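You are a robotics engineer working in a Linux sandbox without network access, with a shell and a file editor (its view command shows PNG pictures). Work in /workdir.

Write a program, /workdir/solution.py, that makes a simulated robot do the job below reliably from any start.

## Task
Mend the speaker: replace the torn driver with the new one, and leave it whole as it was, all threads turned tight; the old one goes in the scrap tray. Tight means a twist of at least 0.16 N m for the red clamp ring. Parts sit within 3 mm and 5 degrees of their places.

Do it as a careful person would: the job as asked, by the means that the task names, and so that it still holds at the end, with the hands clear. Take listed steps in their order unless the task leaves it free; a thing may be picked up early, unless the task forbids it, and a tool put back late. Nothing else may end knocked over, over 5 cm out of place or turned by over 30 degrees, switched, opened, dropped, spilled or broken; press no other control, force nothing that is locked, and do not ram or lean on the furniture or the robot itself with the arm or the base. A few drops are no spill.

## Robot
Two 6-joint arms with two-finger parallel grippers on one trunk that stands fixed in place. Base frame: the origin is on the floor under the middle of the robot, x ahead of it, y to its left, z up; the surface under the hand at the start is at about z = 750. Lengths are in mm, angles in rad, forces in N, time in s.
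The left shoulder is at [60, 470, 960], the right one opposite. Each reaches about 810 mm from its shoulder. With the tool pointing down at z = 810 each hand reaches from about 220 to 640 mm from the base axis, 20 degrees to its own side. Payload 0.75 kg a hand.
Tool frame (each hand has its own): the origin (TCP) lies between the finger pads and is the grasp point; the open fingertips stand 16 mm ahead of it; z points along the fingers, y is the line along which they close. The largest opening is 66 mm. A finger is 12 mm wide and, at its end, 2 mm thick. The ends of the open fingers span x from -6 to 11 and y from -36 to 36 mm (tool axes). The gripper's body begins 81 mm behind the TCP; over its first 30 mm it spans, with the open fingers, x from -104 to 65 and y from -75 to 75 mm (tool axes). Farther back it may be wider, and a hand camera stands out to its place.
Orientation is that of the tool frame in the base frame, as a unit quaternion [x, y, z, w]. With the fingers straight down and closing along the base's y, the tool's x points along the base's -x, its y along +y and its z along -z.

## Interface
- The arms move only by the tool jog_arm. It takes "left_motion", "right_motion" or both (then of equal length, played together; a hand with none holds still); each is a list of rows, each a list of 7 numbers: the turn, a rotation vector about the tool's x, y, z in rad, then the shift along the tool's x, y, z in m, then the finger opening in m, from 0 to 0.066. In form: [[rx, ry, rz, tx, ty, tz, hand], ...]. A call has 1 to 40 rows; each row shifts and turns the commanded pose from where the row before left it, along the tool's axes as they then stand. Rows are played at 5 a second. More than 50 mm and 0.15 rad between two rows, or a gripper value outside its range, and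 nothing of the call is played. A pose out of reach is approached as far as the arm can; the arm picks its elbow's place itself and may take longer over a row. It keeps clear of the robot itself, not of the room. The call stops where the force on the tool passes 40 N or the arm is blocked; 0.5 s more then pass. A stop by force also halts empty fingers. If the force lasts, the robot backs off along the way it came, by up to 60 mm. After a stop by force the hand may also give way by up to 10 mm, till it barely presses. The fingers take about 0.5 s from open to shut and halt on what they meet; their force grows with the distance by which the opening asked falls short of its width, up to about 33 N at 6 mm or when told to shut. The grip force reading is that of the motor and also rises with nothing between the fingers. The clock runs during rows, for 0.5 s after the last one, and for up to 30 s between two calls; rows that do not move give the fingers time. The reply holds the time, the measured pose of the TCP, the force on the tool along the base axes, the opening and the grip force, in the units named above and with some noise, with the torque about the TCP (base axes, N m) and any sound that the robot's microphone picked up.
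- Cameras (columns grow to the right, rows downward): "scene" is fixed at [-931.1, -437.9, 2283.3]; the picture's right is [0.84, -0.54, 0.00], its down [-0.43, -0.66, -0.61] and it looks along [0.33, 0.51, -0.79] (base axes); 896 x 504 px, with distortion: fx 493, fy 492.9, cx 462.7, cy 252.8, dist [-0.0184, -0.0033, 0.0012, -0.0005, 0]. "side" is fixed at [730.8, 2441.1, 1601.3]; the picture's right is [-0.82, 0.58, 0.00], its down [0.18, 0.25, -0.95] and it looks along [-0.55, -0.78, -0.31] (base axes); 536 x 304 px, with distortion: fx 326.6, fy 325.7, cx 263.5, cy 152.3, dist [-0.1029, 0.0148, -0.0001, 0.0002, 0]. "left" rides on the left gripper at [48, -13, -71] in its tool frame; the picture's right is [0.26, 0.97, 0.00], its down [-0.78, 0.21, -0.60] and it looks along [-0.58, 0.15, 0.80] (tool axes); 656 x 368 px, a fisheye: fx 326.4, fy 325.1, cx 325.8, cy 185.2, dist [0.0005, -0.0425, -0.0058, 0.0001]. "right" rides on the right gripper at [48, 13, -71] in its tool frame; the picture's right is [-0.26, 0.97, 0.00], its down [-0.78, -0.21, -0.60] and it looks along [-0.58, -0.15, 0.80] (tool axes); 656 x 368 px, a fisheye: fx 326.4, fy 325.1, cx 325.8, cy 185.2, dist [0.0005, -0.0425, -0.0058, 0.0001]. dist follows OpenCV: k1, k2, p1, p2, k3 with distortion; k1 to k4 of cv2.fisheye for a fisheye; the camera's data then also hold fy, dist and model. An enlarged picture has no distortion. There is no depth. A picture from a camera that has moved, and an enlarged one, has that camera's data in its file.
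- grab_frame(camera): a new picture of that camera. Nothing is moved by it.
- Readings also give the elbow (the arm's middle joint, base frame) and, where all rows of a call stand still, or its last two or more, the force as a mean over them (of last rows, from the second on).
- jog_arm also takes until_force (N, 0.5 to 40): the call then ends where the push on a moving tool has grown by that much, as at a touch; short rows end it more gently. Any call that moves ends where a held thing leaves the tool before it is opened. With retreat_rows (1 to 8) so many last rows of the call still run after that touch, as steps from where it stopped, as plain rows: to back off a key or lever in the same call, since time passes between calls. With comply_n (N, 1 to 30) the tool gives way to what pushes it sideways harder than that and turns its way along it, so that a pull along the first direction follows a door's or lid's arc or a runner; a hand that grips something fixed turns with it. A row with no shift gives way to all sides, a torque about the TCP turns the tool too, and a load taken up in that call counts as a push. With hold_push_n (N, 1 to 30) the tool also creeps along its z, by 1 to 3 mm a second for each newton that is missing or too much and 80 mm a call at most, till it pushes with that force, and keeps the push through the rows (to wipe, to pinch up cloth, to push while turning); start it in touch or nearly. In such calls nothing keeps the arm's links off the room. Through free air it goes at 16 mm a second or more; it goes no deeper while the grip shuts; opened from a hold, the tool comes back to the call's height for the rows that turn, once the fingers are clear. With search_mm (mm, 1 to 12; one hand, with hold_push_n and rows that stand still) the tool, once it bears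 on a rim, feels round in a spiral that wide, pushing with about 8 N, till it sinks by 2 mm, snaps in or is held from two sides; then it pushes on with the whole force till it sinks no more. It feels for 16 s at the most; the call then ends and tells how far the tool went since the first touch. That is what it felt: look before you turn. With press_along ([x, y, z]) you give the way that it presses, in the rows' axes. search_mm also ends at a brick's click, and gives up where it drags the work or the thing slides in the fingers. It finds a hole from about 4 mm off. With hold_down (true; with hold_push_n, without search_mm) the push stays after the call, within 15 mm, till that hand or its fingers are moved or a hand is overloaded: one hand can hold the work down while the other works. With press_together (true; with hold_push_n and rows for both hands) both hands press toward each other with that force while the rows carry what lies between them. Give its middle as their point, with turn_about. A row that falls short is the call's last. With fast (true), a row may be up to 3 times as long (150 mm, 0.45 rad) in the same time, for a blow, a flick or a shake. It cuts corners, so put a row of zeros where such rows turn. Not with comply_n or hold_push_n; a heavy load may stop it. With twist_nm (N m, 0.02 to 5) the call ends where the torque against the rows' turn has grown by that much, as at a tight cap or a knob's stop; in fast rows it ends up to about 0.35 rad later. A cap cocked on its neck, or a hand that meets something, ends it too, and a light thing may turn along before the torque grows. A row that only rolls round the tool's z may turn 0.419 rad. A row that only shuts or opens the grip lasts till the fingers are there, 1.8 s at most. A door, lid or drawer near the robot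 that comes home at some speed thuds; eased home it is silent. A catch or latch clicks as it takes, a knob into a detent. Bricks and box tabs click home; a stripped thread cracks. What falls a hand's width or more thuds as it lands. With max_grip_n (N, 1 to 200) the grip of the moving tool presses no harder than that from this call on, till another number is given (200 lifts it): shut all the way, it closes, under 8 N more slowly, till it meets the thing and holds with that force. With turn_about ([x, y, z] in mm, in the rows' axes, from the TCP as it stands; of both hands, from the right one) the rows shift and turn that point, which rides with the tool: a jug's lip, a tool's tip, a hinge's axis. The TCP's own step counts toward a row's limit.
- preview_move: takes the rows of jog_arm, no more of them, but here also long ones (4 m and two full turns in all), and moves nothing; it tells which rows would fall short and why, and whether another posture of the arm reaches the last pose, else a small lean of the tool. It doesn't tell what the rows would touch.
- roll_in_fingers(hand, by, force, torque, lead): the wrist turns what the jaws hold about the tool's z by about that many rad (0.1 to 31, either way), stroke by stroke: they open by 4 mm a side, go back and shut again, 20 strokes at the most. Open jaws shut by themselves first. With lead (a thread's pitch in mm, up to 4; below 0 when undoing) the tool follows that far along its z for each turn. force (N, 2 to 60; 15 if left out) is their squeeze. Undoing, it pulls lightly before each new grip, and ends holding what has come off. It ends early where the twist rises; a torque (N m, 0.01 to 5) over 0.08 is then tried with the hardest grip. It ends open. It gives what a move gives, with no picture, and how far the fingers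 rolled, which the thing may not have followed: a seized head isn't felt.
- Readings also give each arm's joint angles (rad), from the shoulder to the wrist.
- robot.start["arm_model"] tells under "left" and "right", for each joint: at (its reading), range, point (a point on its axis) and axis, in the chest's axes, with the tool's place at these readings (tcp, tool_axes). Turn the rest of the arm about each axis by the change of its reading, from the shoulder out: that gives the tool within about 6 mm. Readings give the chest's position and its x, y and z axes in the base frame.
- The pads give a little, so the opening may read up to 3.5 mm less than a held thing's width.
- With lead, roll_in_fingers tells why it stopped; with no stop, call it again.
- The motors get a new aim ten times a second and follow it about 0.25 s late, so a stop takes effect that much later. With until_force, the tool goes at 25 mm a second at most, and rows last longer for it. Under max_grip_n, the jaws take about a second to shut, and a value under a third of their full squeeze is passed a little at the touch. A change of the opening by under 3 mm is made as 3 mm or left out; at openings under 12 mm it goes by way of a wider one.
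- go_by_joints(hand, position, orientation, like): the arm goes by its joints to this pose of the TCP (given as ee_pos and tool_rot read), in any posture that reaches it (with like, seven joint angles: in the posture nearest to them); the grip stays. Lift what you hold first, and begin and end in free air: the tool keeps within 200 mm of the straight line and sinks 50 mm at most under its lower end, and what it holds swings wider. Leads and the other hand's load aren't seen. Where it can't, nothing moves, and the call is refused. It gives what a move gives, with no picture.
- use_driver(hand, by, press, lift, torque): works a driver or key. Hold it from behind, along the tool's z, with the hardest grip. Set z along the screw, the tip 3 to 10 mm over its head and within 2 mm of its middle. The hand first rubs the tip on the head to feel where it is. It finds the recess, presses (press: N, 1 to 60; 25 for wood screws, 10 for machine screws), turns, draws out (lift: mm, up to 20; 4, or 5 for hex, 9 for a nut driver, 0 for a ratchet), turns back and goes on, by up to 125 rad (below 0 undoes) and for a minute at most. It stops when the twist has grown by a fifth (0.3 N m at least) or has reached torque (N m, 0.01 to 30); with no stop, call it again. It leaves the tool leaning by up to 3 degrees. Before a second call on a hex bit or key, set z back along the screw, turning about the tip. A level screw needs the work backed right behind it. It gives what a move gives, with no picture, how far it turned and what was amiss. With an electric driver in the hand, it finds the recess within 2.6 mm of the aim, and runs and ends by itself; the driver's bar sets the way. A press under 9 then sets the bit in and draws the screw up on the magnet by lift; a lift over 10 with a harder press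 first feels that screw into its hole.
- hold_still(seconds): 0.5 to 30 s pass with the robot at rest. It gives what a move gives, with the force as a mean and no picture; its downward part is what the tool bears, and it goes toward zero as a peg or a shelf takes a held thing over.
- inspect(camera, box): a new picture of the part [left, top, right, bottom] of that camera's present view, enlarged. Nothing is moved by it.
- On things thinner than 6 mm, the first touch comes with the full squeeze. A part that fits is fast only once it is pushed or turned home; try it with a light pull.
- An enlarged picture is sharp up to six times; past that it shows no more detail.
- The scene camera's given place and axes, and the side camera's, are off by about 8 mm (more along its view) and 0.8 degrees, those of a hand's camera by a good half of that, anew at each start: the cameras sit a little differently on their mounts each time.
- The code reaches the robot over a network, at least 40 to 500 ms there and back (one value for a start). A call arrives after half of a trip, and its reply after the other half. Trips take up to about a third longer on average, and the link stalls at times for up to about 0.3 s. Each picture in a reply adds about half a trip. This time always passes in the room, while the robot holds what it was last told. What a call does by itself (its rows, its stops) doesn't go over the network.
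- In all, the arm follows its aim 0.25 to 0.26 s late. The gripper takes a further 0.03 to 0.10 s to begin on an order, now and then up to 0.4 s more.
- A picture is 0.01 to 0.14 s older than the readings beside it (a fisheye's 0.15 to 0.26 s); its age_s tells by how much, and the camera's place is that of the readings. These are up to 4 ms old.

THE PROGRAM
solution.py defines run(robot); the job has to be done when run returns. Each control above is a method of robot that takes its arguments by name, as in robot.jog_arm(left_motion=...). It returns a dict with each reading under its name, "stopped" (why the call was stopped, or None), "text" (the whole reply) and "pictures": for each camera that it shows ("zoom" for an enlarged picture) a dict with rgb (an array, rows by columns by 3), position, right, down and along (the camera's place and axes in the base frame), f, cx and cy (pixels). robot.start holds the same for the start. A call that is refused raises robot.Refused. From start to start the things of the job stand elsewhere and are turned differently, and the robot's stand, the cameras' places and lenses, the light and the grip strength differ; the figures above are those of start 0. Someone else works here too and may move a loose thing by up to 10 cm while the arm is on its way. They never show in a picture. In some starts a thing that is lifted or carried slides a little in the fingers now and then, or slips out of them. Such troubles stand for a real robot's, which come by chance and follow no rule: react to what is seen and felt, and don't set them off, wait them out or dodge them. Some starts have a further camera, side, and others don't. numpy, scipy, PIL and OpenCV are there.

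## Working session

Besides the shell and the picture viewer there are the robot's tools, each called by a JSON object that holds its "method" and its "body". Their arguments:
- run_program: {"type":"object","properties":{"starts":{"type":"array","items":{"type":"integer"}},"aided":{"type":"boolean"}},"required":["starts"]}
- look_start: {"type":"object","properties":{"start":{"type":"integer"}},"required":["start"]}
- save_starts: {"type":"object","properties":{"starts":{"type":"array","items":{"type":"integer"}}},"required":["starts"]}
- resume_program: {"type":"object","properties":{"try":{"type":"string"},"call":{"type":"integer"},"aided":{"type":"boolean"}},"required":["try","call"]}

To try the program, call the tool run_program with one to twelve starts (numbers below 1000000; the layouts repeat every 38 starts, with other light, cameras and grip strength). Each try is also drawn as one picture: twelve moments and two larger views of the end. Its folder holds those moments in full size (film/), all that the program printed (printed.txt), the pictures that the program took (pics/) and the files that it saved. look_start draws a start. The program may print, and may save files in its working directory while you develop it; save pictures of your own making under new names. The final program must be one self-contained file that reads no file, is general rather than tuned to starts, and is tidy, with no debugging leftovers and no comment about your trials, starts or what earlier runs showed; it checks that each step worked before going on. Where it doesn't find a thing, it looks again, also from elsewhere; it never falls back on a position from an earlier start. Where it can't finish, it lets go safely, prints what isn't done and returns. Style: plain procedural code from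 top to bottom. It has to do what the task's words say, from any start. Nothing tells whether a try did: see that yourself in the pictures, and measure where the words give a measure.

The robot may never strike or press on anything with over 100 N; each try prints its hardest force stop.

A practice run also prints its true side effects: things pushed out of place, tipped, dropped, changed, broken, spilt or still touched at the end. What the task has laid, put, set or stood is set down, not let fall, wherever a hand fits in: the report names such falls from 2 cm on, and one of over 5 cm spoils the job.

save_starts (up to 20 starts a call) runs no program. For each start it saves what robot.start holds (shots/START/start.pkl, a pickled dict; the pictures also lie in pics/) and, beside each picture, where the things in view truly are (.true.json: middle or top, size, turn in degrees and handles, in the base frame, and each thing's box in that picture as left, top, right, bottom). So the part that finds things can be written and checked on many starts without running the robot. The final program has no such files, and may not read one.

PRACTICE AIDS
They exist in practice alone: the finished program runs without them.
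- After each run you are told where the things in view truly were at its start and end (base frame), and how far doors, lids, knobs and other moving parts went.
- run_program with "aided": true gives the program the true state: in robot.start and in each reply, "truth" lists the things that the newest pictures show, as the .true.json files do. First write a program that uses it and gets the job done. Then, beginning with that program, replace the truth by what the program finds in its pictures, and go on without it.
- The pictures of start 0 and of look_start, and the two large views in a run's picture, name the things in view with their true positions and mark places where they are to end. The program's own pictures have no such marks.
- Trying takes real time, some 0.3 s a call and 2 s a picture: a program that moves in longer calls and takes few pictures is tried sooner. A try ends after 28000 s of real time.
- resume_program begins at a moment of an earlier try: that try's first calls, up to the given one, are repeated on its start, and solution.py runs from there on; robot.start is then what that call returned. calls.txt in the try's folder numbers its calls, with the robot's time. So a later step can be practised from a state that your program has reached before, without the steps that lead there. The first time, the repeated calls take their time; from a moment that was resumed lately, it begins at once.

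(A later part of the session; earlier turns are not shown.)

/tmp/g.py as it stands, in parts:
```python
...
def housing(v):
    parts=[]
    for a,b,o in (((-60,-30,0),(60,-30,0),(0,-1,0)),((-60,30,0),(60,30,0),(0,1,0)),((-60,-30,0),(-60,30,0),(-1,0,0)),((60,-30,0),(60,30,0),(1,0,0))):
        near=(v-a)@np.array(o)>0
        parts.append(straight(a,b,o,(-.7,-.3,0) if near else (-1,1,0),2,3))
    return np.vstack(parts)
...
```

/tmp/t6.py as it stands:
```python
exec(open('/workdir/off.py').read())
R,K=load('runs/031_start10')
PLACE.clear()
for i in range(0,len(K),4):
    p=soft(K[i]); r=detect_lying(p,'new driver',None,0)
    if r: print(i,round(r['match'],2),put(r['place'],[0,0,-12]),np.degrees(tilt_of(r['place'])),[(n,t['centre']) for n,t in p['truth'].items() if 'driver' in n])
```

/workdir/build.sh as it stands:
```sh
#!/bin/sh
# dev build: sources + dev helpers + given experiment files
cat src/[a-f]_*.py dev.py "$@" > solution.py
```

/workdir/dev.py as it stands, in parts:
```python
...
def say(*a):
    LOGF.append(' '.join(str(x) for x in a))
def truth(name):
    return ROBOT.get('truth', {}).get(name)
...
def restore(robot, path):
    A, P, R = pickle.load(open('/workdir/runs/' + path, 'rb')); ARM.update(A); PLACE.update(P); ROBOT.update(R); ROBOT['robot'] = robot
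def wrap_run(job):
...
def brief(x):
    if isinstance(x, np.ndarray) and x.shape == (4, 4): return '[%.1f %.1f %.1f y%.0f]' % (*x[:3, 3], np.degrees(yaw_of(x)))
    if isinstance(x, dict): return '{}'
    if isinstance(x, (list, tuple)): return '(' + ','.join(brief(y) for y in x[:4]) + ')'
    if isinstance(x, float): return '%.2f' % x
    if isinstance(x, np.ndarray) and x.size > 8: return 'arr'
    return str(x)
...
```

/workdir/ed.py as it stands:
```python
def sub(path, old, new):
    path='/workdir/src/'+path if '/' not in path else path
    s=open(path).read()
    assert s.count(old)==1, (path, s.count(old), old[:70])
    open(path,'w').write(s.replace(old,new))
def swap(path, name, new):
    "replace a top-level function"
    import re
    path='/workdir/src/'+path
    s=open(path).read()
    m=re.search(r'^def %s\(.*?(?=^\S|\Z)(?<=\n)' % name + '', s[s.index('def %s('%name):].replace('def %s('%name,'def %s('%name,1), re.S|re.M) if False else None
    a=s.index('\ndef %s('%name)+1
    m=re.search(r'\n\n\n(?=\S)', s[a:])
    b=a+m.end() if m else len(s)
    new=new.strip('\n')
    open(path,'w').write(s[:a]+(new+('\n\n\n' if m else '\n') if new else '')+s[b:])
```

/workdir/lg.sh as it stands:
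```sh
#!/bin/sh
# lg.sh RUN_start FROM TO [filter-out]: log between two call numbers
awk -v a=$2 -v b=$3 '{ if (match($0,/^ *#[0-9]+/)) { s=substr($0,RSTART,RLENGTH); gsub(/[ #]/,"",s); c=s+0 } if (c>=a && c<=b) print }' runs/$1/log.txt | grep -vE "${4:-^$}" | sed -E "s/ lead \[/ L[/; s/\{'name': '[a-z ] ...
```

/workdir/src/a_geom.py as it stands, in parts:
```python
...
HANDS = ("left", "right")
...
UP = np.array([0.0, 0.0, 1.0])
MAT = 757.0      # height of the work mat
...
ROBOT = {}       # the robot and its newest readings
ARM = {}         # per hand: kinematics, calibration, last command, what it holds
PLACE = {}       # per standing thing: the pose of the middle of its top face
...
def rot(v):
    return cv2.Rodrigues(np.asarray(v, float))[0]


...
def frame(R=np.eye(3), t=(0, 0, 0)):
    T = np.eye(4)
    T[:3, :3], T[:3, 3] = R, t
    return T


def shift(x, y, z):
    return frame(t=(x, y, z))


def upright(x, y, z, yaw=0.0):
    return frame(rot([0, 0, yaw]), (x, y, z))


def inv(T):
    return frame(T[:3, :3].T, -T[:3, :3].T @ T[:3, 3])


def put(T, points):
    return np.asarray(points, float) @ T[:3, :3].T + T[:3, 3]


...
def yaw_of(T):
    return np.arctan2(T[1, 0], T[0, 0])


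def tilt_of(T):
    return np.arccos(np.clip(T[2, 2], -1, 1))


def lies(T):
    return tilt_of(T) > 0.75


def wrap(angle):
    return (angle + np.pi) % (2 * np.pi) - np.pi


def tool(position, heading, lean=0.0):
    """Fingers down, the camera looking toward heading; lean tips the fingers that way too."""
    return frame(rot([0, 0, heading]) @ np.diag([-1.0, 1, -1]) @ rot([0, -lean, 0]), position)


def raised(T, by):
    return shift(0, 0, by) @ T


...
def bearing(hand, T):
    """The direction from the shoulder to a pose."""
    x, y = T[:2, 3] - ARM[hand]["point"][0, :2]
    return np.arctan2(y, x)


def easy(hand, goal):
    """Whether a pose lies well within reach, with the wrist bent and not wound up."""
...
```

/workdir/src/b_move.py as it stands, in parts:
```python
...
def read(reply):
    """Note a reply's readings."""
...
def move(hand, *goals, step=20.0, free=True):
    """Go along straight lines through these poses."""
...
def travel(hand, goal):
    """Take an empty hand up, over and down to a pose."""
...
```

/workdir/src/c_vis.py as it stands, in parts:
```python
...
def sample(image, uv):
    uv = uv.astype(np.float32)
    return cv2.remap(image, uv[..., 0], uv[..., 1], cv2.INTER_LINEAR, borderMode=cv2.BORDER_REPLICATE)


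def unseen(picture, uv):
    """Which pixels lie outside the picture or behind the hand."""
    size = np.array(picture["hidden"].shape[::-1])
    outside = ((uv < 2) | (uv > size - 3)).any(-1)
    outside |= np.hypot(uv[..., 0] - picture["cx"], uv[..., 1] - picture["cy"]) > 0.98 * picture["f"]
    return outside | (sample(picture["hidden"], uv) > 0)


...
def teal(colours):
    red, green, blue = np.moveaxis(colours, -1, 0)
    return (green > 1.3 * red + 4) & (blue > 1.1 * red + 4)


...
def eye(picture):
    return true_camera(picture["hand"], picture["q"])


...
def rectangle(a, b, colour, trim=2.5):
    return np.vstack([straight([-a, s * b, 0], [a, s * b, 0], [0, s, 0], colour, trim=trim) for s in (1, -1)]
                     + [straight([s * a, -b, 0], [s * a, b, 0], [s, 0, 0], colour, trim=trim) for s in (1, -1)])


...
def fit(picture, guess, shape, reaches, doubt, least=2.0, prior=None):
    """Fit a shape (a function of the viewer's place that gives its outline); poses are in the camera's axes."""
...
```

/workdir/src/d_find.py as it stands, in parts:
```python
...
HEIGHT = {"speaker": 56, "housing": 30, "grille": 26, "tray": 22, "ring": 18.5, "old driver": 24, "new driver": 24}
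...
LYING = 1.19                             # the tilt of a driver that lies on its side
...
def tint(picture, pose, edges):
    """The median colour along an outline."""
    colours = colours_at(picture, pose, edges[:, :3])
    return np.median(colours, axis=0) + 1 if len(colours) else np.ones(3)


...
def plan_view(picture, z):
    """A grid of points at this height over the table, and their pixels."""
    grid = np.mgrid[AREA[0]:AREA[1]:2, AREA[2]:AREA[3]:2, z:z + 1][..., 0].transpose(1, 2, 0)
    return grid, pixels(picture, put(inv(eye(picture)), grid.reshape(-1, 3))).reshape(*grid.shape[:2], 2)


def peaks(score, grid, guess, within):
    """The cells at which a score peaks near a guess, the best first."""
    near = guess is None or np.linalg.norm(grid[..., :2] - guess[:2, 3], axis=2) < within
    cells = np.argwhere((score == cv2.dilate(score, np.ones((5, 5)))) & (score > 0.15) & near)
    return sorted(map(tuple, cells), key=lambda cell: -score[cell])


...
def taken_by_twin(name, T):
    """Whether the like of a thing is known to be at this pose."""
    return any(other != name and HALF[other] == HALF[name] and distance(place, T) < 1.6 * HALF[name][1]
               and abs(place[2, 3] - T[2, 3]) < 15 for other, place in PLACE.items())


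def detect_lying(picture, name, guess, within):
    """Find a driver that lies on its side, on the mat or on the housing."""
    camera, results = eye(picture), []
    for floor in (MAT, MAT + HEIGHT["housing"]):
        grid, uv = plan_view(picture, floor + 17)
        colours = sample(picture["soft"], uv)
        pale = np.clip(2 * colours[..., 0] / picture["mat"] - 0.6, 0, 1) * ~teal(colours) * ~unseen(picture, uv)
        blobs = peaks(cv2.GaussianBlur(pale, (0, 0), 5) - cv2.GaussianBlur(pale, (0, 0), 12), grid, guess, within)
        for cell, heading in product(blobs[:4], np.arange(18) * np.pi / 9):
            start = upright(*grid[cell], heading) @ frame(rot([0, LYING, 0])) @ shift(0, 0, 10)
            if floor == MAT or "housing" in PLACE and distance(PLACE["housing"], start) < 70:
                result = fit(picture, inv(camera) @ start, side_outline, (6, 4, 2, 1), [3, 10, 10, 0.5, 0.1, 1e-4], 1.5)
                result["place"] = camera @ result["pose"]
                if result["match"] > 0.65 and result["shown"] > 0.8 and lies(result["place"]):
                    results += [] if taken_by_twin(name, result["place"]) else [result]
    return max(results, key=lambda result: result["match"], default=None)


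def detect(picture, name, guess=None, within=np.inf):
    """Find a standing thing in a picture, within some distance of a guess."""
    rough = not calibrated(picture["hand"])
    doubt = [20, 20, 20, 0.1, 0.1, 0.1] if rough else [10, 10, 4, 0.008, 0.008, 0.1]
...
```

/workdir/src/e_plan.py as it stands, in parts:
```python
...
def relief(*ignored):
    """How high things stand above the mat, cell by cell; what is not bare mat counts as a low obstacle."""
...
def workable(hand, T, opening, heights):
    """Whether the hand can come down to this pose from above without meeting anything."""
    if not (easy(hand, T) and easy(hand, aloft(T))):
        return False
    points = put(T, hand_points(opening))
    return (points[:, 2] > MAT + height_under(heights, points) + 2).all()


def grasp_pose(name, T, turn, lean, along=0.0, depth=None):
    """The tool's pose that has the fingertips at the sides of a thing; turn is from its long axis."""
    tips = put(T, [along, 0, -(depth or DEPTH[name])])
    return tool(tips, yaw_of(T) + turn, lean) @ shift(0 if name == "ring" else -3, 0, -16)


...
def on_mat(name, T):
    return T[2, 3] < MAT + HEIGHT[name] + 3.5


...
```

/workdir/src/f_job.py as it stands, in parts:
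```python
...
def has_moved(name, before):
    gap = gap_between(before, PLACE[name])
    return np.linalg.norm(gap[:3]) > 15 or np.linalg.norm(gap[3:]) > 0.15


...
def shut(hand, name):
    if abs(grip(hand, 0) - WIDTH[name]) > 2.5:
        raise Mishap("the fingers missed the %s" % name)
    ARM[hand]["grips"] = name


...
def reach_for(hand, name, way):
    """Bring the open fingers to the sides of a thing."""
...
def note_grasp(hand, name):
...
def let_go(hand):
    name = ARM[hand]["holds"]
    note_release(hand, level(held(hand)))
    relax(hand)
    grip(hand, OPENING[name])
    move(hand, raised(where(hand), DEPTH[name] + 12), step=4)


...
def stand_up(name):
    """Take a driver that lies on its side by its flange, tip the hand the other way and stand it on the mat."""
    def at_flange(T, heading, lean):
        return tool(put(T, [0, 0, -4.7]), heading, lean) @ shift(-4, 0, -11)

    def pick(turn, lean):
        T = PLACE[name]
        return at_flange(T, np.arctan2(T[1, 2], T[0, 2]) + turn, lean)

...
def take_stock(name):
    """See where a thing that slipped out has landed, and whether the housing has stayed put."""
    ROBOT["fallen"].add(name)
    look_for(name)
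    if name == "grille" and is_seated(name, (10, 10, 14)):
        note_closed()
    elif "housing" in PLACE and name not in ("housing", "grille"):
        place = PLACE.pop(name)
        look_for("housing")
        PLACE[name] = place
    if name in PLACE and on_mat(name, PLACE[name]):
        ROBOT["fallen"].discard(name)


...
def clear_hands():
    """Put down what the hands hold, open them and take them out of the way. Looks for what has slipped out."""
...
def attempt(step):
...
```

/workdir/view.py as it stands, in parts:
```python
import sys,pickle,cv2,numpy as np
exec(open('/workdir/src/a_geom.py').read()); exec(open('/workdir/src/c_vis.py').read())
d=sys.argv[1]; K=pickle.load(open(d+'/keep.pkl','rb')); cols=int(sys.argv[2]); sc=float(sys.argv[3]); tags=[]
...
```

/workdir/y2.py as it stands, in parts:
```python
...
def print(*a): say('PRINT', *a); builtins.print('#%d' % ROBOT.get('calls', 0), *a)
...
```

```bash
cd /workdir && cat > /tmp/e.py <<'E'
exec(open('/workdir/ed.py').read())
swap('d_find.py','detect_lying','''
def detect_lying(picture, name, guess, within):
    """Find a driver that lies on its side, on the mat or on the housing."""
    camera, results = eye(picture), []
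    floors = [(MAT, (0, 0, 0), guess, within)]
    if "housing" in PLACE:
        plain = tint(picture, inv(camera) @ PLACE["housing"], rectangle(58, 28, UP))
        floors += [(MAT + HEIGHT["housing"], plain, guess, within)]
    for floor, plain, near, radius in floors:
        grid, uv = plan_view(picture, floor + 17)
        colours = sample(picture["soft"], uv)
        odd = np.float32(~teal(colours) & ~unseen(picture, uv) & (np.abs(colours - plain).max(2) > 0.25 * max(plain)))
        blobs = peaks(cv2.GaussianBlur(odd, (0, 0), 5) - cv2.GaussianBlur(odd, (0, 0), 12), grid, near, radius)
        for cell, heading in product(blobs[:5], np.arange(18) * np.pi / 9):
            start = upright(*grid[cell], heading) @ frame(rot([0, LYING, 0])) @ shift(0, 0, 10)
            result = fit(picture, inv(camera) @ start, side_outline, (6, 4, 2, 1), [3, 10, 10, 0.5, 0.1, 1e-4], 1.5)
            result["place"] = camera @ result["pose"]
            if result["match"] > 0.65 and result["shown"] > 0.8 and lies(result["place"]):
                results += [] if taken_by_twin(name, result["place"]) else [result]
    return max(results, key=lambda result: result["match"], default=None)
''')
swap('d_find.py','detect_lying','''
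def detect_lying(picture, name, guess, within):
    """Find a driver that lies on its side: a patch that is neither mat nor housing, and has its shape."""
    camera, results = eye(picture), []
    plain = tint(picture, inv(camera) @ PLACE["housing"], rectangle(58, 28, UP)) if "housing" in PLACE else np.ones(3)
    for floor, ground in ((MAT, np.ones(3)), (MAT, plain), (MAT + HEIGHT["housing"], plain)):
        grid, uv = plan_view(picture, floor + 17)
        colours = sample(picture["soft"], uv)
        odd = np.float32(~teal(colours) & ~unseen(picture, uv) & (np.abs(colours - ground).max(2) > 0.25 * max(ground)))
        patches = peaks(cv2.GaussianBlur(odd, (0, 0), 5) - cv2.GaussianBlur(odd, (0, 0), 12), grid, guess, within)
        for cell, heading in product(patches[:4], np.arange(18) * np.pi / 9):
            start = upright(*grid[cell], heading) @ frame(rot([0, LYING, 0])) @ shift(0, 0, 10)
            result = fit(picture, inv(camera) @ start, side_outline, (6, 4, 2, 1), [3, 10, 10, 0.5, 0.1, 1e-4], 1.5)
            result["place"] = camera @ result["pose"]
            if result["match"] > 0.65 and result["shown"] > 0.8 and lies(result["place"]):
                results += [] if taken_by_twin(name, result["place"]) else [result]
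        if results:
            return max(results, key=lambda result: result["match"])
    return None
''')
E
python3 /tmp/e.py;  timeout 300 python3 /tmp/t4.py | grep -v mat; timeout 280 python3 /tmp/t6.py
```

```text
       2.4s (np.float64(0.99), array([350.36,  15.41, 772.43]), array([ 65.5, 160.6]))
       2.3s (np.float64(0.72), array([350.27,  13.92, 770.96]), array([ 63.01, 157.3 ]))
       1.7s (np.float64(0.73), array([349.68,  13.13, 770.33]), array([ 63.98, 158.93]))
       2.0s (np.float64(0.72), array([349.84,  16.7 , 773.05]), array([ 71.37, 156.68]))
       2.5s (np.float64(0.91), array([350.76,  13.94, 770.15]), array([ 64.35, 159.74]))
       1.3s (np.float64(0.66), array([351.9 ,  10.86, 769.92]), array([ 65.63, 156.04]))
       2.3s (np.float64(0.83), array([350.69,  17.71, 769.7 ]), array([ 64.87, 161.59]))
       5.7s None
```

```bash
cd /workdir && cat y7.py; cat > y8.py <<'E'
def lay(name, heading, spot):
    hand = 'right'
    way = (bearing(hand, PLACE[name]) - yaw_of(PLACE[name]), 0.9)
    reach_for(hand, name, way); shut(hand, name); note_grasp(hand, name)
    g = ARM[hand]['grasp']
    T = tool((spot[0], spot[1], spot[2] + 30), heading, 0.0)
    travel(hand, raised(T, 20)); move(hand, T, step=3, free=False)
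    let_go(hand); clear_hands()
def _job(robot):
    restore(robot, '031_start7/cp292.pkl'); ROBOT['threaded'] = False; read(robot.start)
    for arm in ARM.values(): arm['anchored'] = False
    def up():
        take_stock('new driver'); say('STOCK', brief(PLACE['new driver']), np.degrees(tilt_of(PLACE['new driver'])), truth('new driver'))
        if lies(PLACE['new driver']): stand_up('new driver')
        print('after', np.degrees(tilt_of(PLACE['new driver'])).round(), truth('new driver'))
    attempt(up)
    for heading, spot in ((0.3, (380, 30, 757)), (1.9, (390, 20, 757)), (-1.2, (380, 30, 757)), (1.0, (*put(PLACE['housing'], [28, 0, 0])[:2], 789))):
        lay('new driver', heading, spot)
        attempt(up)
run = wrap_run(_job)
E
./build.sh y2.py y8.py
```

```text
def sync(hand):
    arm = ARM[hand]
    arm["order"] = arm["q"] + PLAY.mean(1)
    T = forward(hand, arm["order"])[0]
    r = read(ROBOT["robot"].go_by_joints(hand=hand, position=T[:3, 3].tolist(), orientation=Rotation.from_matrix(T[:3, :3]).as_quat().tolist(), like=list(ROBOT["reply"][hand + "_joint angles"])))
    arm["play"] = PLAY.copy()
    say('sync', r['text'][:300].replace('\n', ' | ')); state('synced', hand)
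def tour(h, tag):
    s = SIDE[h]
    for x, y, hd in ((340, 60, -1), (540, 240, -0.3), (330, 330, 0.5)):
        ARM[h]['play'] = PLAY.copy()
        G = tool((x, s * y, 880), s * hd)
        swing(h, raised(G, 30)); ARM[h]['play'] = PLAY.copy(); move(h, G, step=8, free=False); state(tag + ' dn', h, G)
        move(h, raised(G, 30), step=8, free=False); state(tag + ' up', h, raised(G, 30))
def job(robot):
    set_up(robot)
    park('left')
    tour('right', 'raw')
    sync('right'); tour('right', 'sync')
    r = roll('right', rolled('right') + 2, 0.25, twist_nm=0.02); say(r['stopped']); state('stop', 'right')
    tour('right', 'stopped')
    sync('right'); tour('right', 'sync2')
run = wrap_run(job)
```

{"method": "resume_program", "body": {"try": "031_start7", "call": 292, "aided": true}}

```text
start 7: the program ran to its end; ended at 852 s after 81 calls; force stops 0; side effects: none; picture: runs/032_start7/film.png
truly, at the start (base frame, mm): black speaker housing middle [403.0, -94.0, 777.0], turned -144.0 degrees; new driver middle [320.0, 116.0, 769.0], turned -33.0 degrees; grey speaker grille middle [403.0, -94.0, 800.0], turned -144.0 degrees; scrap top [412.0, -223.0, 761.0], turned -89.0 degrees; teal kit board middle [440.0, -13.0, 758.0], turned -89.0 degrees; scrap tray middle [412.0, -223.0, 768.0], turned -89.0 degrees; leaflet middle [726.0, -6.0, 883.0], turned -90.0 degrees
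truly, at the end (base frame, mm): black speaker housing middle [389.0, -82.0, 777.0], turned 156.0 degrees; new driver middle [345.0, 18.0, 769.0], turned 157.0 degrees; red clamp ring middle [336.0, -147.0, 766.0], turned 148.0 degrees; grey speaker grille middle [527.0, -146.0, 770.0], turned 121.0 degrees; torn driver middle [414.0, -221.0, 773.0], turned 145.0 degrees; scrap top [413.0, -223.0, 761.0], turned -89.0 degrees; teal kit board middle [440.0, -13.0, 758.0], turned -89.0 degrees; scrap tray middle [413.0, -223.0, 768.0], turned -89.0 degrees; leaflet middle [726.0, -6.0, 883.0], turned -90.0 degrees; yellow cloth middle [704.0, 422.0, 772.0], its own corners [[594.0, 391.0, 751.0], [718.0, 385.0, 751.0], [748.0, 502.0, 751.0], [675.0, 368.0, 772.0]], 18% lying open
#371 after 0.0 {'name': 'new driver', 'centre': [345.0, 18.0, 769.0], 'size': [36.0, 36.0, 24.0], 'yaw': 157.0, 'tilt': 0, 'foot_top_z': [757.0, 781.0]}
^^^^^^^^^^^^^^^^^^^^^^^^^^^^^^^^^^^
  File "solution.py", line 406, in travel
    swing(hand, aloft(goal))
    ~~~~~^^^^^^^^^^^^^^^^^^^
  File "solution.py", line 388, in swing
    raise Mishap("a pose is out of the %s hand's reach" % hand)
<run_path>.Mishap: a pose is out of the right hand's reach
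```

```bash
cd /workdir; W=190 ./lg.sh 032_start7 0 400 "detect new driver pic [0-9]* None" | head -70
```

```text
#292 t632 > take_stock new driver
#292 t632 >> look_for new driver
#292 t632 >>> anchor left
 detect new driver pic 0 0.99 1.00 [340.3 19.1 777.4 y141] moved [-29.03 13.89 -3.55]
 see new driver 0.99 true [352.0, 15.0, 772.0] top [750.0, 795.0] yaw -29.0 tilt 67 | err [-11.75 4.07] -9.6
#295 t638 >> look_for housing
#296 t648 >>> anchor right
 detect housing pic 1 1.00 0.96 [387.0 -82.0 788.9 y156] moved [ 0.11 0.37 -0.24]
 see housing 1.0 true [389.0, -82.0, 777.0] top [757.0, 797.0] yaw 156.0 tilt 0 | err [-1.96 -0.04] 0.4
STOCK [340.3 19.1 777.4 y141] 65.65 'centre': [352.0, 15.0, 772.0], 'yaw': -29.0, 'tilt': 67, 'foot_top_z': [750.0, 795.0]}
#299 t654 > stand_up new driver
#299 t654 >> look_for new driver
 see new driver 0.0 true [352.0, 15.0, 772.0] top [750.0, 795.0] yaw -29.0 tilt 67 | err [-11.75 4.07] -9.6
#301 t657 >>> locate new driver
#343 t756 >>>> locate new driver
 detect new driver pic 21 0.73 1.00 [340.4 17.5 776.2 y178] moved [ 0.66 1.56 -1.15]
 detect new driver pic 22 0.92 1.00 [340.8 18.9 776.0 y179] moved [-0.05 -1.53 0.08]
 see new driver 0.91 true [352.0, 15.0, 772.0] top [750.0, 795.0] yaw -29.0 tilt 67 | err [-11.17 3.94] 27.7
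#353 moved l [326.9 24.3 841.3] err [ 2.34 -0.18 -0.59] [-0.03 0.14 0.17] L[ 0 -12 9 -6 -9 11] F [1.7, -2.8, 4.1] T [0.28, 0.17, 0.06] w 54.3 0.1
 detect new driver pic 23 0.94 1.00 [341.2 19.0 776.6 y160] moved [-0.65 -0.06 -0.04]
 see new driver 0.93 true [352.0, 15.0, 772.0] top [750.0, 795.0] yaw -29.0 tilt 67 | err [-10.84 3.98] 9.0
#355 moved l [339.4 19.3 817.1] err [ 0.38 -0.42 0.76] [-0.26 0.17 0.13] L[ 0 -8 -9 -10 -7 -3] F [-7.3, 11.0, 3.5] T [0.27, 0.12, 0.1] w 54.3 0.1
#355 settled l [339.4 19.3 817.1] err [ 0.38 -0.42 0.76] [-0.26 0.17 0.13] L[ 0 -8 -9 -10 -7 -3] F [-7.3, 11.0, 3.5] T [0.27, 0.12, 0.1] w 54.3 0.1
#356 moved l [338.9 19.2 785.2] err [-0.06 -0.49 0.82] [-0.18 0.17 0.3 ] L[ 7 -8 7 -12 -9 7] F [1.5, -2.5, 3.7] T [0.25, 0.13, 0.08] w 54.3 0.1
#356 settled l [338.9 19.2 785.2] err [-0.06 -0.49 0.82] [-0.18 0.17 0.3 ] L[ 7 -8 7 -12 -9 7] F [1.5, -2.5, 3.7] T [0.25, 0.13, 0.08] w 54.3 0.1
#357 grip 0 l [338.8 19.6 784.1] L[ 5 -10 7 -5 -9 7] F [0.0, 0.8, 5.9] T [-0.04, 0.0, -0.01] w 34.4 30.0
#358 moved l [336.6 19.9 855.2] err [-2.22 0.29 -9.76] [ 0.65 0.89 -0.33] L[ 3 -51 -8 -5 4 6] F [-0.5, 1.2, -7.2] T [-0.26, -0.16, -0.02] w 34.4 30.1
#361 moved l [339.9 21.7 798.3] err [-0.29 -0.12 0.04] [-0.05 0.09 -0.15] L[ -1 -8 -11 -7 -4 7] F [-3.1, 7.9, 4.3] T [0.06, -0.11, 0.22] w 34.4 29.6
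#362 moved l [341.2 19.5 787.3] err [ 0.96 -2.31 6. ] [-0.49 -0.31 -0.15] L[ 2 2 -8 -8 2 12] F [-4.7, 12.3, 11.6] T [0.04, 0.23, -0.04] w 34.4 30.1
#362 t827 >> let_go left
#364 grip 54 l [340.9 20.1 786.8] L[ 2 -25 -1 -14 -1 10] F [-0.4, 0.6, -3.0] T [0.06, -0.28, 0.14] w 54.6 0.1
#365 moved l [339.6 21.4 803.4] err [-1.26 1.36 -1.9 ] [0.29 0.48 0.2 ] L[ 1 -42 4 -14 4 10] F [2.3, -6.8, -6.9] T [-0.02, 0.03, -0.03] w 54.6 0.0
#365 t831 >> take_stock new driver
#365 t831 >>> look_for new driver
#366 moved l [339. 20.6 865.5] err [-0.62 -0.89 0.53] [ 0.05 0.15 -0.24] L[ 1 -41 -8 -13 6 14] F [0.0, 1.4, -6.0] T [-0.14, 0.15, -0.28] w 54.6 0.1
 detect new driver pic 24 0.97 1.00 [343.3 19.1 782.9 y-18] moved [-3.71 0.29 0.8 ]
 see new driver 0.96 true [345.0, 18.0, 769.0] top [757.0, 781.0] yaw 157.0 tilt 0 | err [-1.7 1.12] 5.2
#368 t838 >>> look_for housing
 detect housing pic 25 1.00 0.96 [387.4 -81.8 788.9 y156] moved [-0.28 -0.35 0.09]
 see housing 1.0 true [389.0, -82.0, 777.0] top [757.0, 797.0] yaw 156.0 tilt 0 | err [-1.56 0.17] 0.3
PRINT after 0.0 'centre': [345.0, 18.0, 769.0], 'yaw': 157.0, 'tilt': 0, 'foot_top_z': [757.0, 781.0]}
CHECKPOINT 371
#371 t849 > reach_for right new driver (1.36,0.90)
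#371 t849 >> find right new driver 1.05
 detect new driver pic 26 1.00 1.00 [343.4 17.3 781.9 y-18] moved [ 0.66 -1.74 -0.95]
 see new driver 1.0 true [345.0, 18.0, 769.0] top [757.0, 781.0] yaw 157.0 tilt 0 | err [-1.61 -0.73] 5.2
Traceback (most recent call last):
 File "solution.py", line 1962, in run
 job(spy(robot))
 ~~~^^^^^^^^^^^^
 File "solution.py", line 2034, in _job
 lay('new driver', heading, spot)
 ~~~^^^^^^^^^^^^^^^^^^^^^^^^^^^^^
 File "solution.py", line 2020, in lay
 reach_for(hand, name, way); shut(hand, name); note_grasp(hand, name)
 ~~~~~~~~~^^^^^^^^^^^^^^^^^
 File "solution.py", line 1992, in g
 try: r = f(*a, **k)
 ~^^^^^^^^^
 File "solution.py", line 1359, in reach_for
 travel(hand, raised(goal(), DEPTH[name] + 25))
 ~~~~~~^^^^^^^^^^^^^^^^^^^^^^^^^^^^^^^^^^^^^^^^
 File "solution.py", line 406, in travel
 swing(hand, aloft(goal))
 ~~~~~^^^^^^^^^^^^^^^^^^^
 File "solution.py", line 388, in swing
 raise Mishap("a pose is out of the %s hand's reach" % hand)
<run_path>.Mishap: a pose is out of the right hand's reach
```

```bash
cd /workdir && cat > /tmp/e.py <<'E'
exec(open('/workdir/ed.py').read())
sub('f_job.py','''    if name in PLACE and on_mat(name, PLACE[name]):
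        ROBOT["fallen"].discard(name)''','''    if name in PLACE and on_mat(name, PLACE[name]) and not lies(PLACE[name]):
        ROBOT["fallen"].discard(name)''')
sub('./y8.py','''    hand = 'right'
    way = (bearing(hand, PLACE[name]) - yaw_of(PLACE[name]), 0.9)
''','''    hand, way = next((h, (bearing(h, PLACE[name]) - yaw_of(PLACE[name]) + s, 0.95)) for h in HANDS for s in (0, .5, -.5, 1, -1)
        if easy(h, tool((*spot[:2], 870), heading)) and workable(h, grasp_pose(name, PLACE[name], bearing(h, PLACE[name]) - yaw_of(PLACE[name]) + s, 0.95), 54, relief(name)))
    say('LAY', hand, way, heading)
''')
sub('./y8.py','((0.3, (380, 30, 757)), (1.9, (390, 20, 757)), (-1.2, (380, 30, 757)), (1.0,','((0.3, (380, 50, 757)), (1.7, (390, 40, 757)), (-1.4, (380, 50, 757)), (1.0,')
E
python3 /tmp/e.py; ./build.sh y2.py y8.py
```

```text
(no output)
```

{"method": "resume_program", "body": {"try": "031_start7", "call": 292, "aided": true}}

```text
start 7: the program ran to its end; ended at 1279 s after 232 calls; force stops 0; side effects: none; picture: runs/033_start7/film.png
truly, at the start (base frame, mm): black speaker housing middle [403.0, -94.0, 777.0], turned -144.0 degrees; new driver middle [320.0, 116.0, 769.0], turned -33.0 degrees; grey speaker grille middle [403.0, -94.0, 800.0], turned -144.0 degrees; scrap top [412.0, -223.0, 761.0], turned -89.0 degrees; teal kit board middle [440.0, -13.0, 758.0], turned -89.0 degrees; scrap tray middle [412.0, -223.0, 768.0], turned -89.0 degrees; leaflet middle [726.0, -6.0, 883.0], turned -90.0 degrees
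truly, at the end (base frame, mm): black speaker housing middle [389.0, -82.0, 777.0], turned 156.0 degrees; new driver middle [390.0, 50.0, 769.0], turned 174.0 degrees; red clamp ring middle [336.0, -147.0, 766.0], turned 148.0 degrees; grey speaker grille middle [527.0, -146.0, 770.0], turned 121.0 degrees; torn driver middle [414.0, -221.0, 773.0], turned 145.0 degrees; scrap top [413.0, -223.0, 761.0], turned -89.0 degrees; teal kit board middle [440.0, -13.0, 758.0], turned -89.0 degrees; scrap tray middle [413.0, -223.0, 768.0], turned -89.0 degrees; leaflet middle [726.0, -6.0, 883.0], turned -90.0 degrees
#325 after 0.0 {'name': 'new driver', 'centre': [343.0, 20.0, 769.0], 'size': [36.0, 36.0, 24.0], 'yaw': 158.0, 'tilt': 0, 'foot_top_z': [757.0, 781.0]}
#359 Once more: the new driver is not where it was
#373 Once more: the new driver is not where it was
#388 Once more: the new driver is not where it was
#403 Once more: the new driver is not where it was
#417 Once more: the new driver is not where it was
#454 after 0.0 {'name': 'new driver', 'centre': [394.0, 54.0, 769.0], 'size': [36.0, 36.0, 24.0], 'yaw': -174.0, 'tilt': 0, 'foot_top_z': [757.0, 781.0]}
#511 after 0.0 {'name': 'new driver', 'centre': [393.0, 42.0, 769.0], 'size': [36.0, 36.0, 24.0], 'yaw': -180.0, 'tilt': 0, 'foot_top_z': [757.0, 781.0]}
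^^^
  File "solution.py", line 285, in follow
    if play(hand, orders + orders[-1:])["stopped"]:
       ~~~~^^^^^^^^^^^^^^^^^^^^^^^^^^^^
  File "solution.py", line 269, in play
    raise Mishap("the %s slipped out of the fingers" % name)
<run_path>.Mishap: the new driver slipped out of the fingers
```

```bash
cd /workdir; W=190 ./lg.sh 033_start7 335 530 "detect new driver pic [0-9]* None|moved|settled|housing|grip 66|anchor" | head -90
```

```text
#336 grip 0 l [330.7 19.7 786. ] L[ 3 -13 4 -8 1 5] F [-2.5, 6.1, 4.8] T [-0.03, 0.11, -0.07] w 34.4 30.2
 see_held False [-3.67 0. 11.69] tilt 0.0 [342.3 19.7 782.1 y-18] 'centre': [343.0, 20.0, 769.0], 'yaw': 158.0, 'tilt': 0, 'foot_top_z': [757.0, 781.0]}
#341 t772 > let_go left
#343 grip 54 l [382.9 50.4 793.9] L[ -1 -30 6 2 -7 0] F [0.4, -1.7, 1.0] T [0.17, 0.2, 0.01] w 54.3 0.1
#344 t776 > clear_hands
#348 t786 > take_stock new driver
#348 t786 >> look_for new driver
 see new driver 0.78 true [381.0, 50.0, 772.0] top [746.0, 799.0] yaw 152.0 tilt 67 | err [8.54 3.64] 68.1
STOCK [389.5 53.6 777.2 y40] 70.13 'centre': [381.0, 50.0, 772.0], 'yaw': 152.0, 'tilt': 67, 'foot_top_z': [746.0, 799.0]}
#353 t806 > stand_up new driver
#353 t806 >> look_for new driver
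 see new driver 0.8 true [381.0, 50.0, 772.0] top [746.0, 799.0] yaw 152.0 tilt 67 | err [8.44 3.5 ] 68.5
 see new driver 0.87 true [381.0, 50.0, 772.0] top [746.0, 799.0] yaw 152.0 tilt 67 | err [8.11 3.28] 47.9
PRINT Once more: the new driver is not where it was
#359 t827 > clear_hands
#363 t838 > take_stock new driver
#363 t838 >> look_for new driver
 see new driver 0.71 true [381.0, 50.0, 772.0] top [746.0, 799.0] yaw 152.0 tilt 67 | err [9.45 3.87] 65.6
STOCK [390.4 53.9 776.6 y38] 63.33 'centre': [381.0, 50.0, 772.0], 'yaw': 152.0, 'tilt': 67, 'foot_top_z': [746.0, 799.0]}
#367 t850 > stand_up new driver
#367 t850 >> look_for new driver
 see new driver 0.75 true [381.0, 50.0, 772.0] top [746.0, 799.0] yaw 152.0 tilt 67 | err [8.41 3.88] 68.8
 see new driver 0.89 true [381.0, 50.0, 772.0] top [746.0, 799.0] yaw 152.0 tilt 67 | err [8.13 3.07] 47.8
PRINT Once more: the new driver is not where it was
#373 t870 > clear_hands
#378 t882 > take_stock new driver
#378 t882 >> look_for new driver
 see new driver 0.72 true [381.0, 50.0, 772.0] top [746.0, 799.0] yaw 152.0 tilt 67 | err [9.27 3.88] 65.7
STOCK [390.3 53.9 776.2 y38] 63.97 'centre': [381.0, 50.0, 772.0], 'yaw': 152.0, 'tilt': 67, 'foot_top_z': [746.0, 799.0]}
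#382 t895 > stand_up new driver
#382 t895 >> look_for new driver
 see new driver 0.73 true [381.0, 50.0, 772.0] top [746.0, 799.0] yaw 152.0 tilt 67 | err [8.33 3.51] 68.9
 see new driver 0.92 true [381.0, 50.0, 772.0] top [746.0, 799.0] yaw 152.0 tilt 67 | err [8. 3.44] 29.2
PRINT Once more: the new driver is not where it was
#388 t916 > clear_hands
#393 t928 > take_stock new driver
#393 t928 >> look_for new driver
 see new driver 0.77 true [381.0, 50.0, 772.0] top [746.0, 799.0] yaw 152.0 tilt 67 | err [9.67 4.35] 65.6
STOCK [390.7 54.4 776.2 y38] 63.72 'centre': [381.0, 50.0, 772.0], 'yaw': 152.0, 'tilt': 67, 'foot_top_z': [746.0, 799.0]}
#397 t941 > stand_up new driver
#397 t941 >> look_for new driver
 see new driver 0.75 true [381.0, 50.0, 772.0] top [746.0, 799.0] yaw 152.0 tilt 67 | err [8.32 3.68] 27.0
 see new driver 0.86 true [381.0, 50.0, 772.0] top [746.0, 799.0] yaw 152.0 tilt 67 | err [8.21 3.23] 47.9
PRINT Once more: the new driver is not where it was
#403 t961 > clear_hands
#407 t972 > take_stock new driver
#407 t972 >> look_for new driver
 see new driver 0.76 true [381.0, 50.0, 772.0] top [746.0, 799.0] yaw 152.0 tilt 67 | err [9.56 3.81] 29.6
STOCK [390.6 53.8 776.5 y2] 63.48 'centre': [381.0, 50.0, 772.0], 'yaw': 152.0, 'tilt': 67, 'foot_top_z': [746.0, 799.0]}
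#411 t984 > stand_up new driver
#411 t984 >> look_for new driver
 see new driver 0.76 true [381.0, 50.0, 772.0] top [746.0, 799.0] yaw 152.0 tilt 67 | err [8.32 3.66] 69.1
 see new driver 0.92 true [381.0, 50.0, 772.0] top [746.0, 799.0] yaw 152.0 tilt 67 | err [7.99 3.44] 47.9
PRINT Once more: the new driver is not where it was
#417 t1005 > clear_hands
#421 t1015 > take_stock new driver
#421 t1015 >> look_for new driver
 see new driver 0.75 true [381.0, 50.0, 772.0] top [746.0, 799.0] yaw 152.0 tilt 67 | err [9.19 3.86] 65.6
STOCK [390.2 53.9 776.6 y38] 63.46 'centre': [381.0, 50.0, 772.0], 'yaw': 152.0, 'tilt': 67, 'foot_top_z': [746.0, 799.0]}
#425 t1028 > stand_up new driver
#425 t1028 >> look_for new driver
 see new driver 0.77 true [381.0, 50.0, 772.0] top [746.0, 799.0] yaw 152.0 tilt 67 | err [8.35 3.6 ] 48.4
 see new driver 0.93 true [381.0, 50.0, 772.0] top [746.0, 799.0] yaw 152.0 tilt 67 | err [8.28 3.31] 47.9
#441 grip 0 l [392.3 53.2 784.4] L[ -2 -19 -17 7 9 -2] F [-0.9, 2.0, 0.3] T [-0.19, -0.1, 0.04] w 34.4 29.9
#445 t1078 >> let_go left
#447 grip 54 l [388.5 52.6 787.1] L[ -3 -22 -15 -2 0 -4] F [-4.1, 9.7, 1.4] T [-0.2, 0.02, -0.27] w 53.5 0.2
#448 t1082 >> take_stock new driver
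#448 t1082 >>> look_for new driver
 see new driver 1.0 true [394.0, 54.0, 769.0] top [757.0, 781.0] yaw -174.0 tilt 0 | err [-2.03 0.67] 24.4
PRINT after 0.0 'centre': [394.0, 54.0, 769.0], 'yaw': -174.0, 'tilt': 0, 'foot_top_z': [757.0, 781.0]}
CHECKPOINT 454
LAY left (np.float64(-0.42), 0.95) 1.7
#454 t1101 > reach_for left new driver (-0.43,0.95)
#454 t1101 >> find left new driver 0.10
 see new driver 0.96 true [394.0, 54.0, 769.0] top [757.0, 781.0] yaw -174.0 tilt 0 | err [-2.56 -0.12] 24.4
 see new driver 0.91 true [394.0, 54.0, 769.0] top [757.0, 781.0] yaw -174.0 tilt 0 | err [-1.07 -0.21] 24.4
#466 grip 0 l [382.1 53.9 789.8] L[ 0 -6 -13 4 -3 -6] F [-2.6, 6.4, 5.3] T [-0.04, 0.1, -0.15] w 34.4 30.0
 see_held False [-0.15 0. 12.94] tilt 0.0 [392.8 55.2 782.6 y30] 'centre': [394.0, 55.0, 769.0], 'yaw': -174.0, 'tilt': 0, 'foot_top_z': [757.0, 781.0]}
#471 t1144 > let_go left
#473 grip 54 l [391.3 38.5 793.5] L[ -4 -20 -17 6 9 -6] F [6.1, -8.6, -0.3] T [0.17, 0.2, 0.01] w 54.3 0.0
#474 t1148 > clear_hands
#478 t1160 > take_stock new driver
#478 t1160 >> look_for new driver
 see new driver 0.96 true [395.0, 33.0, 772.0] top [748.0, 797.0] yaw -56.0 tilt 67 | err [-2.34 11.13] -24.3
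STOCK [392.7 44.1 777.3 y100] 65.82 'centre': [395.0, 33.0, 772.0], 'yaw': -56.0, 'tilt': 67, 'foot_top_z': [748.0, 797.0]}
#483 t1178 > stand_up new driver
#483 t1178 >> look_for new driver
 see new driver 0.84 true [395.0, 33.0, 772.0] top [748.0, 797.0] yaw -56.0 tilt 67 | err [-1.61 11.55] -61.2
 see new driver 0.94 true [395.0, 33.0, 772.0] top [748.0, 797.0] yaw -56.0 tilt 67 | err [-1.87 10.09] -43.2
#498 grip 0 l [394.4 44.1 783.9] L[ 2 -16 -15 6 6 -3] F [2.9, -2.9, -0.1] T [0.16, 0.15, -0.02] w 34.4 29.9
```

```bash
cd /workdir && cat > /tmp/e.py <<'E'
exec(open('/workdir/ed.py').read())
sub('d_find.py','''            result["place"] = camera @ result["pose"]
            if result["match"] > 0.65 and''','''            T = camera @ result["pose"]
            result["place"] = on_side(T[:3, 3], axis_heading(T), tilt_of(T))
            if result["match"] > 0.65 and''')
sub('d_find.py','''start = upright(*grid[cell], heading) @ frame(rot([0, LYING, 0])) @ shift(0, 0, 10)''','''start = on_side(grid[cell], heading, LYING) @ shift(0, 0, 10)''')
sub('a_geom.py','''def lies(T):
    return tilt_of(T) > 0.75
''','''def lies(T):
    return tilt_of(T) > 0.75


def on_side(position, heading, tilt):
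    return upright(*position, heading) @ frame(rot([0, tilt, 0]))


def axis_heading(T):
    return np.arctan2(T[1, 2], T[0, 2])
''')
sub('f_job.py','''        T = PLACE[name]
        return at_flange(T, np.arctan2(T[1, 2], T[0, 2]) + turn, lean)''','''        return at_flange(PLACE[name], axis_heading(PLACE[name]) + turn, lean)''')
sub('f_job.py','np.linalg.norm(gap[3:]) > 0.15','np.linalg.norm(gap[3:]) > (0.3 if lies(before) else 0.15)')
E
python3 /tmp/e.py; cat plan_test.py; ls shots | wc -l
```

```text
exec(open('/workdir/off.py').read())
import json,time
say=lambda *a:None
for s in range(38):
    st=pickle.load(open('shots/%d/start.pkl'%s,'rb'))
    class R: start=st
    set_up(R)
    tr={}
    for f in glob.glob('shots/%d/pics/*.true.json'%s):
        j=json.load(open(f)); j=j if isinstance(j,list) else j.get('things',j)
        for t in j: tr[t['name']]=t
    if s==0: print(tr.keys(), tr.get('leaflet'), tr['teal kit board'])
    g=lambda n,z: upright(*tr[n]['centre'][:2],z,np.radians(tr[n]['yaw']))
    PLACE.update({'speaker':g('grey speaker grille',813),'new driver':g('new driver',781),'tray':g('scrap tray',779)})
    B=g('teal kit board',757); x,y=np.abs(put(inv(B),CELLS)[...,:2]).transpose(2,0,1)
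    ROBOT['bare']=(x<318)&(y<158)&(np.hypot(*(CELLS[...,:2]-B[:2,3]-[-20,160]).transpose(2,0,1))>21)
    t0=time.time(); S=PLACE['speaker']; out=[brief(S)]
    try:
        if not puller_for(S,relief('speaker')):
            W=work_spot(); leg,last=next_leg('speaker',W,LEANS); out+=['MOVE %.0f %.0f'%(distance(S,W),np.degrees(wrap(yaw_of(W)-yaw_of(S)))),leg[:2],last]; PLACE['speaker']=W
        out+=['puller',puller_for(PLACE['speaker'],relief('speaker')),'worker',worker_for(PLACE['speaker'])]
        H=PLACE['housing']=raised(PLACE.pop('speaker'),-26); PLACE['old driver']=H@DRIVER_SEAT
        for n,T,ls,host in (('old driver',PLACE['tray']@TRAY_SEAT,LEANS,'housing'),('new driver',H@DRIVER_SEAT,LEANS[:1],'housing')):
            for k in range(3):
                leg,last=next_leg(n,T,ls); out+=[n[:3],leg[0][0],leg[1]]; PLACE[n]=leg[3]
                if last: break
    except RuntimeError as e: out+=['ERR',e]
    print(s,*out,'%.1fs'%(time.time()-t0))
38
```

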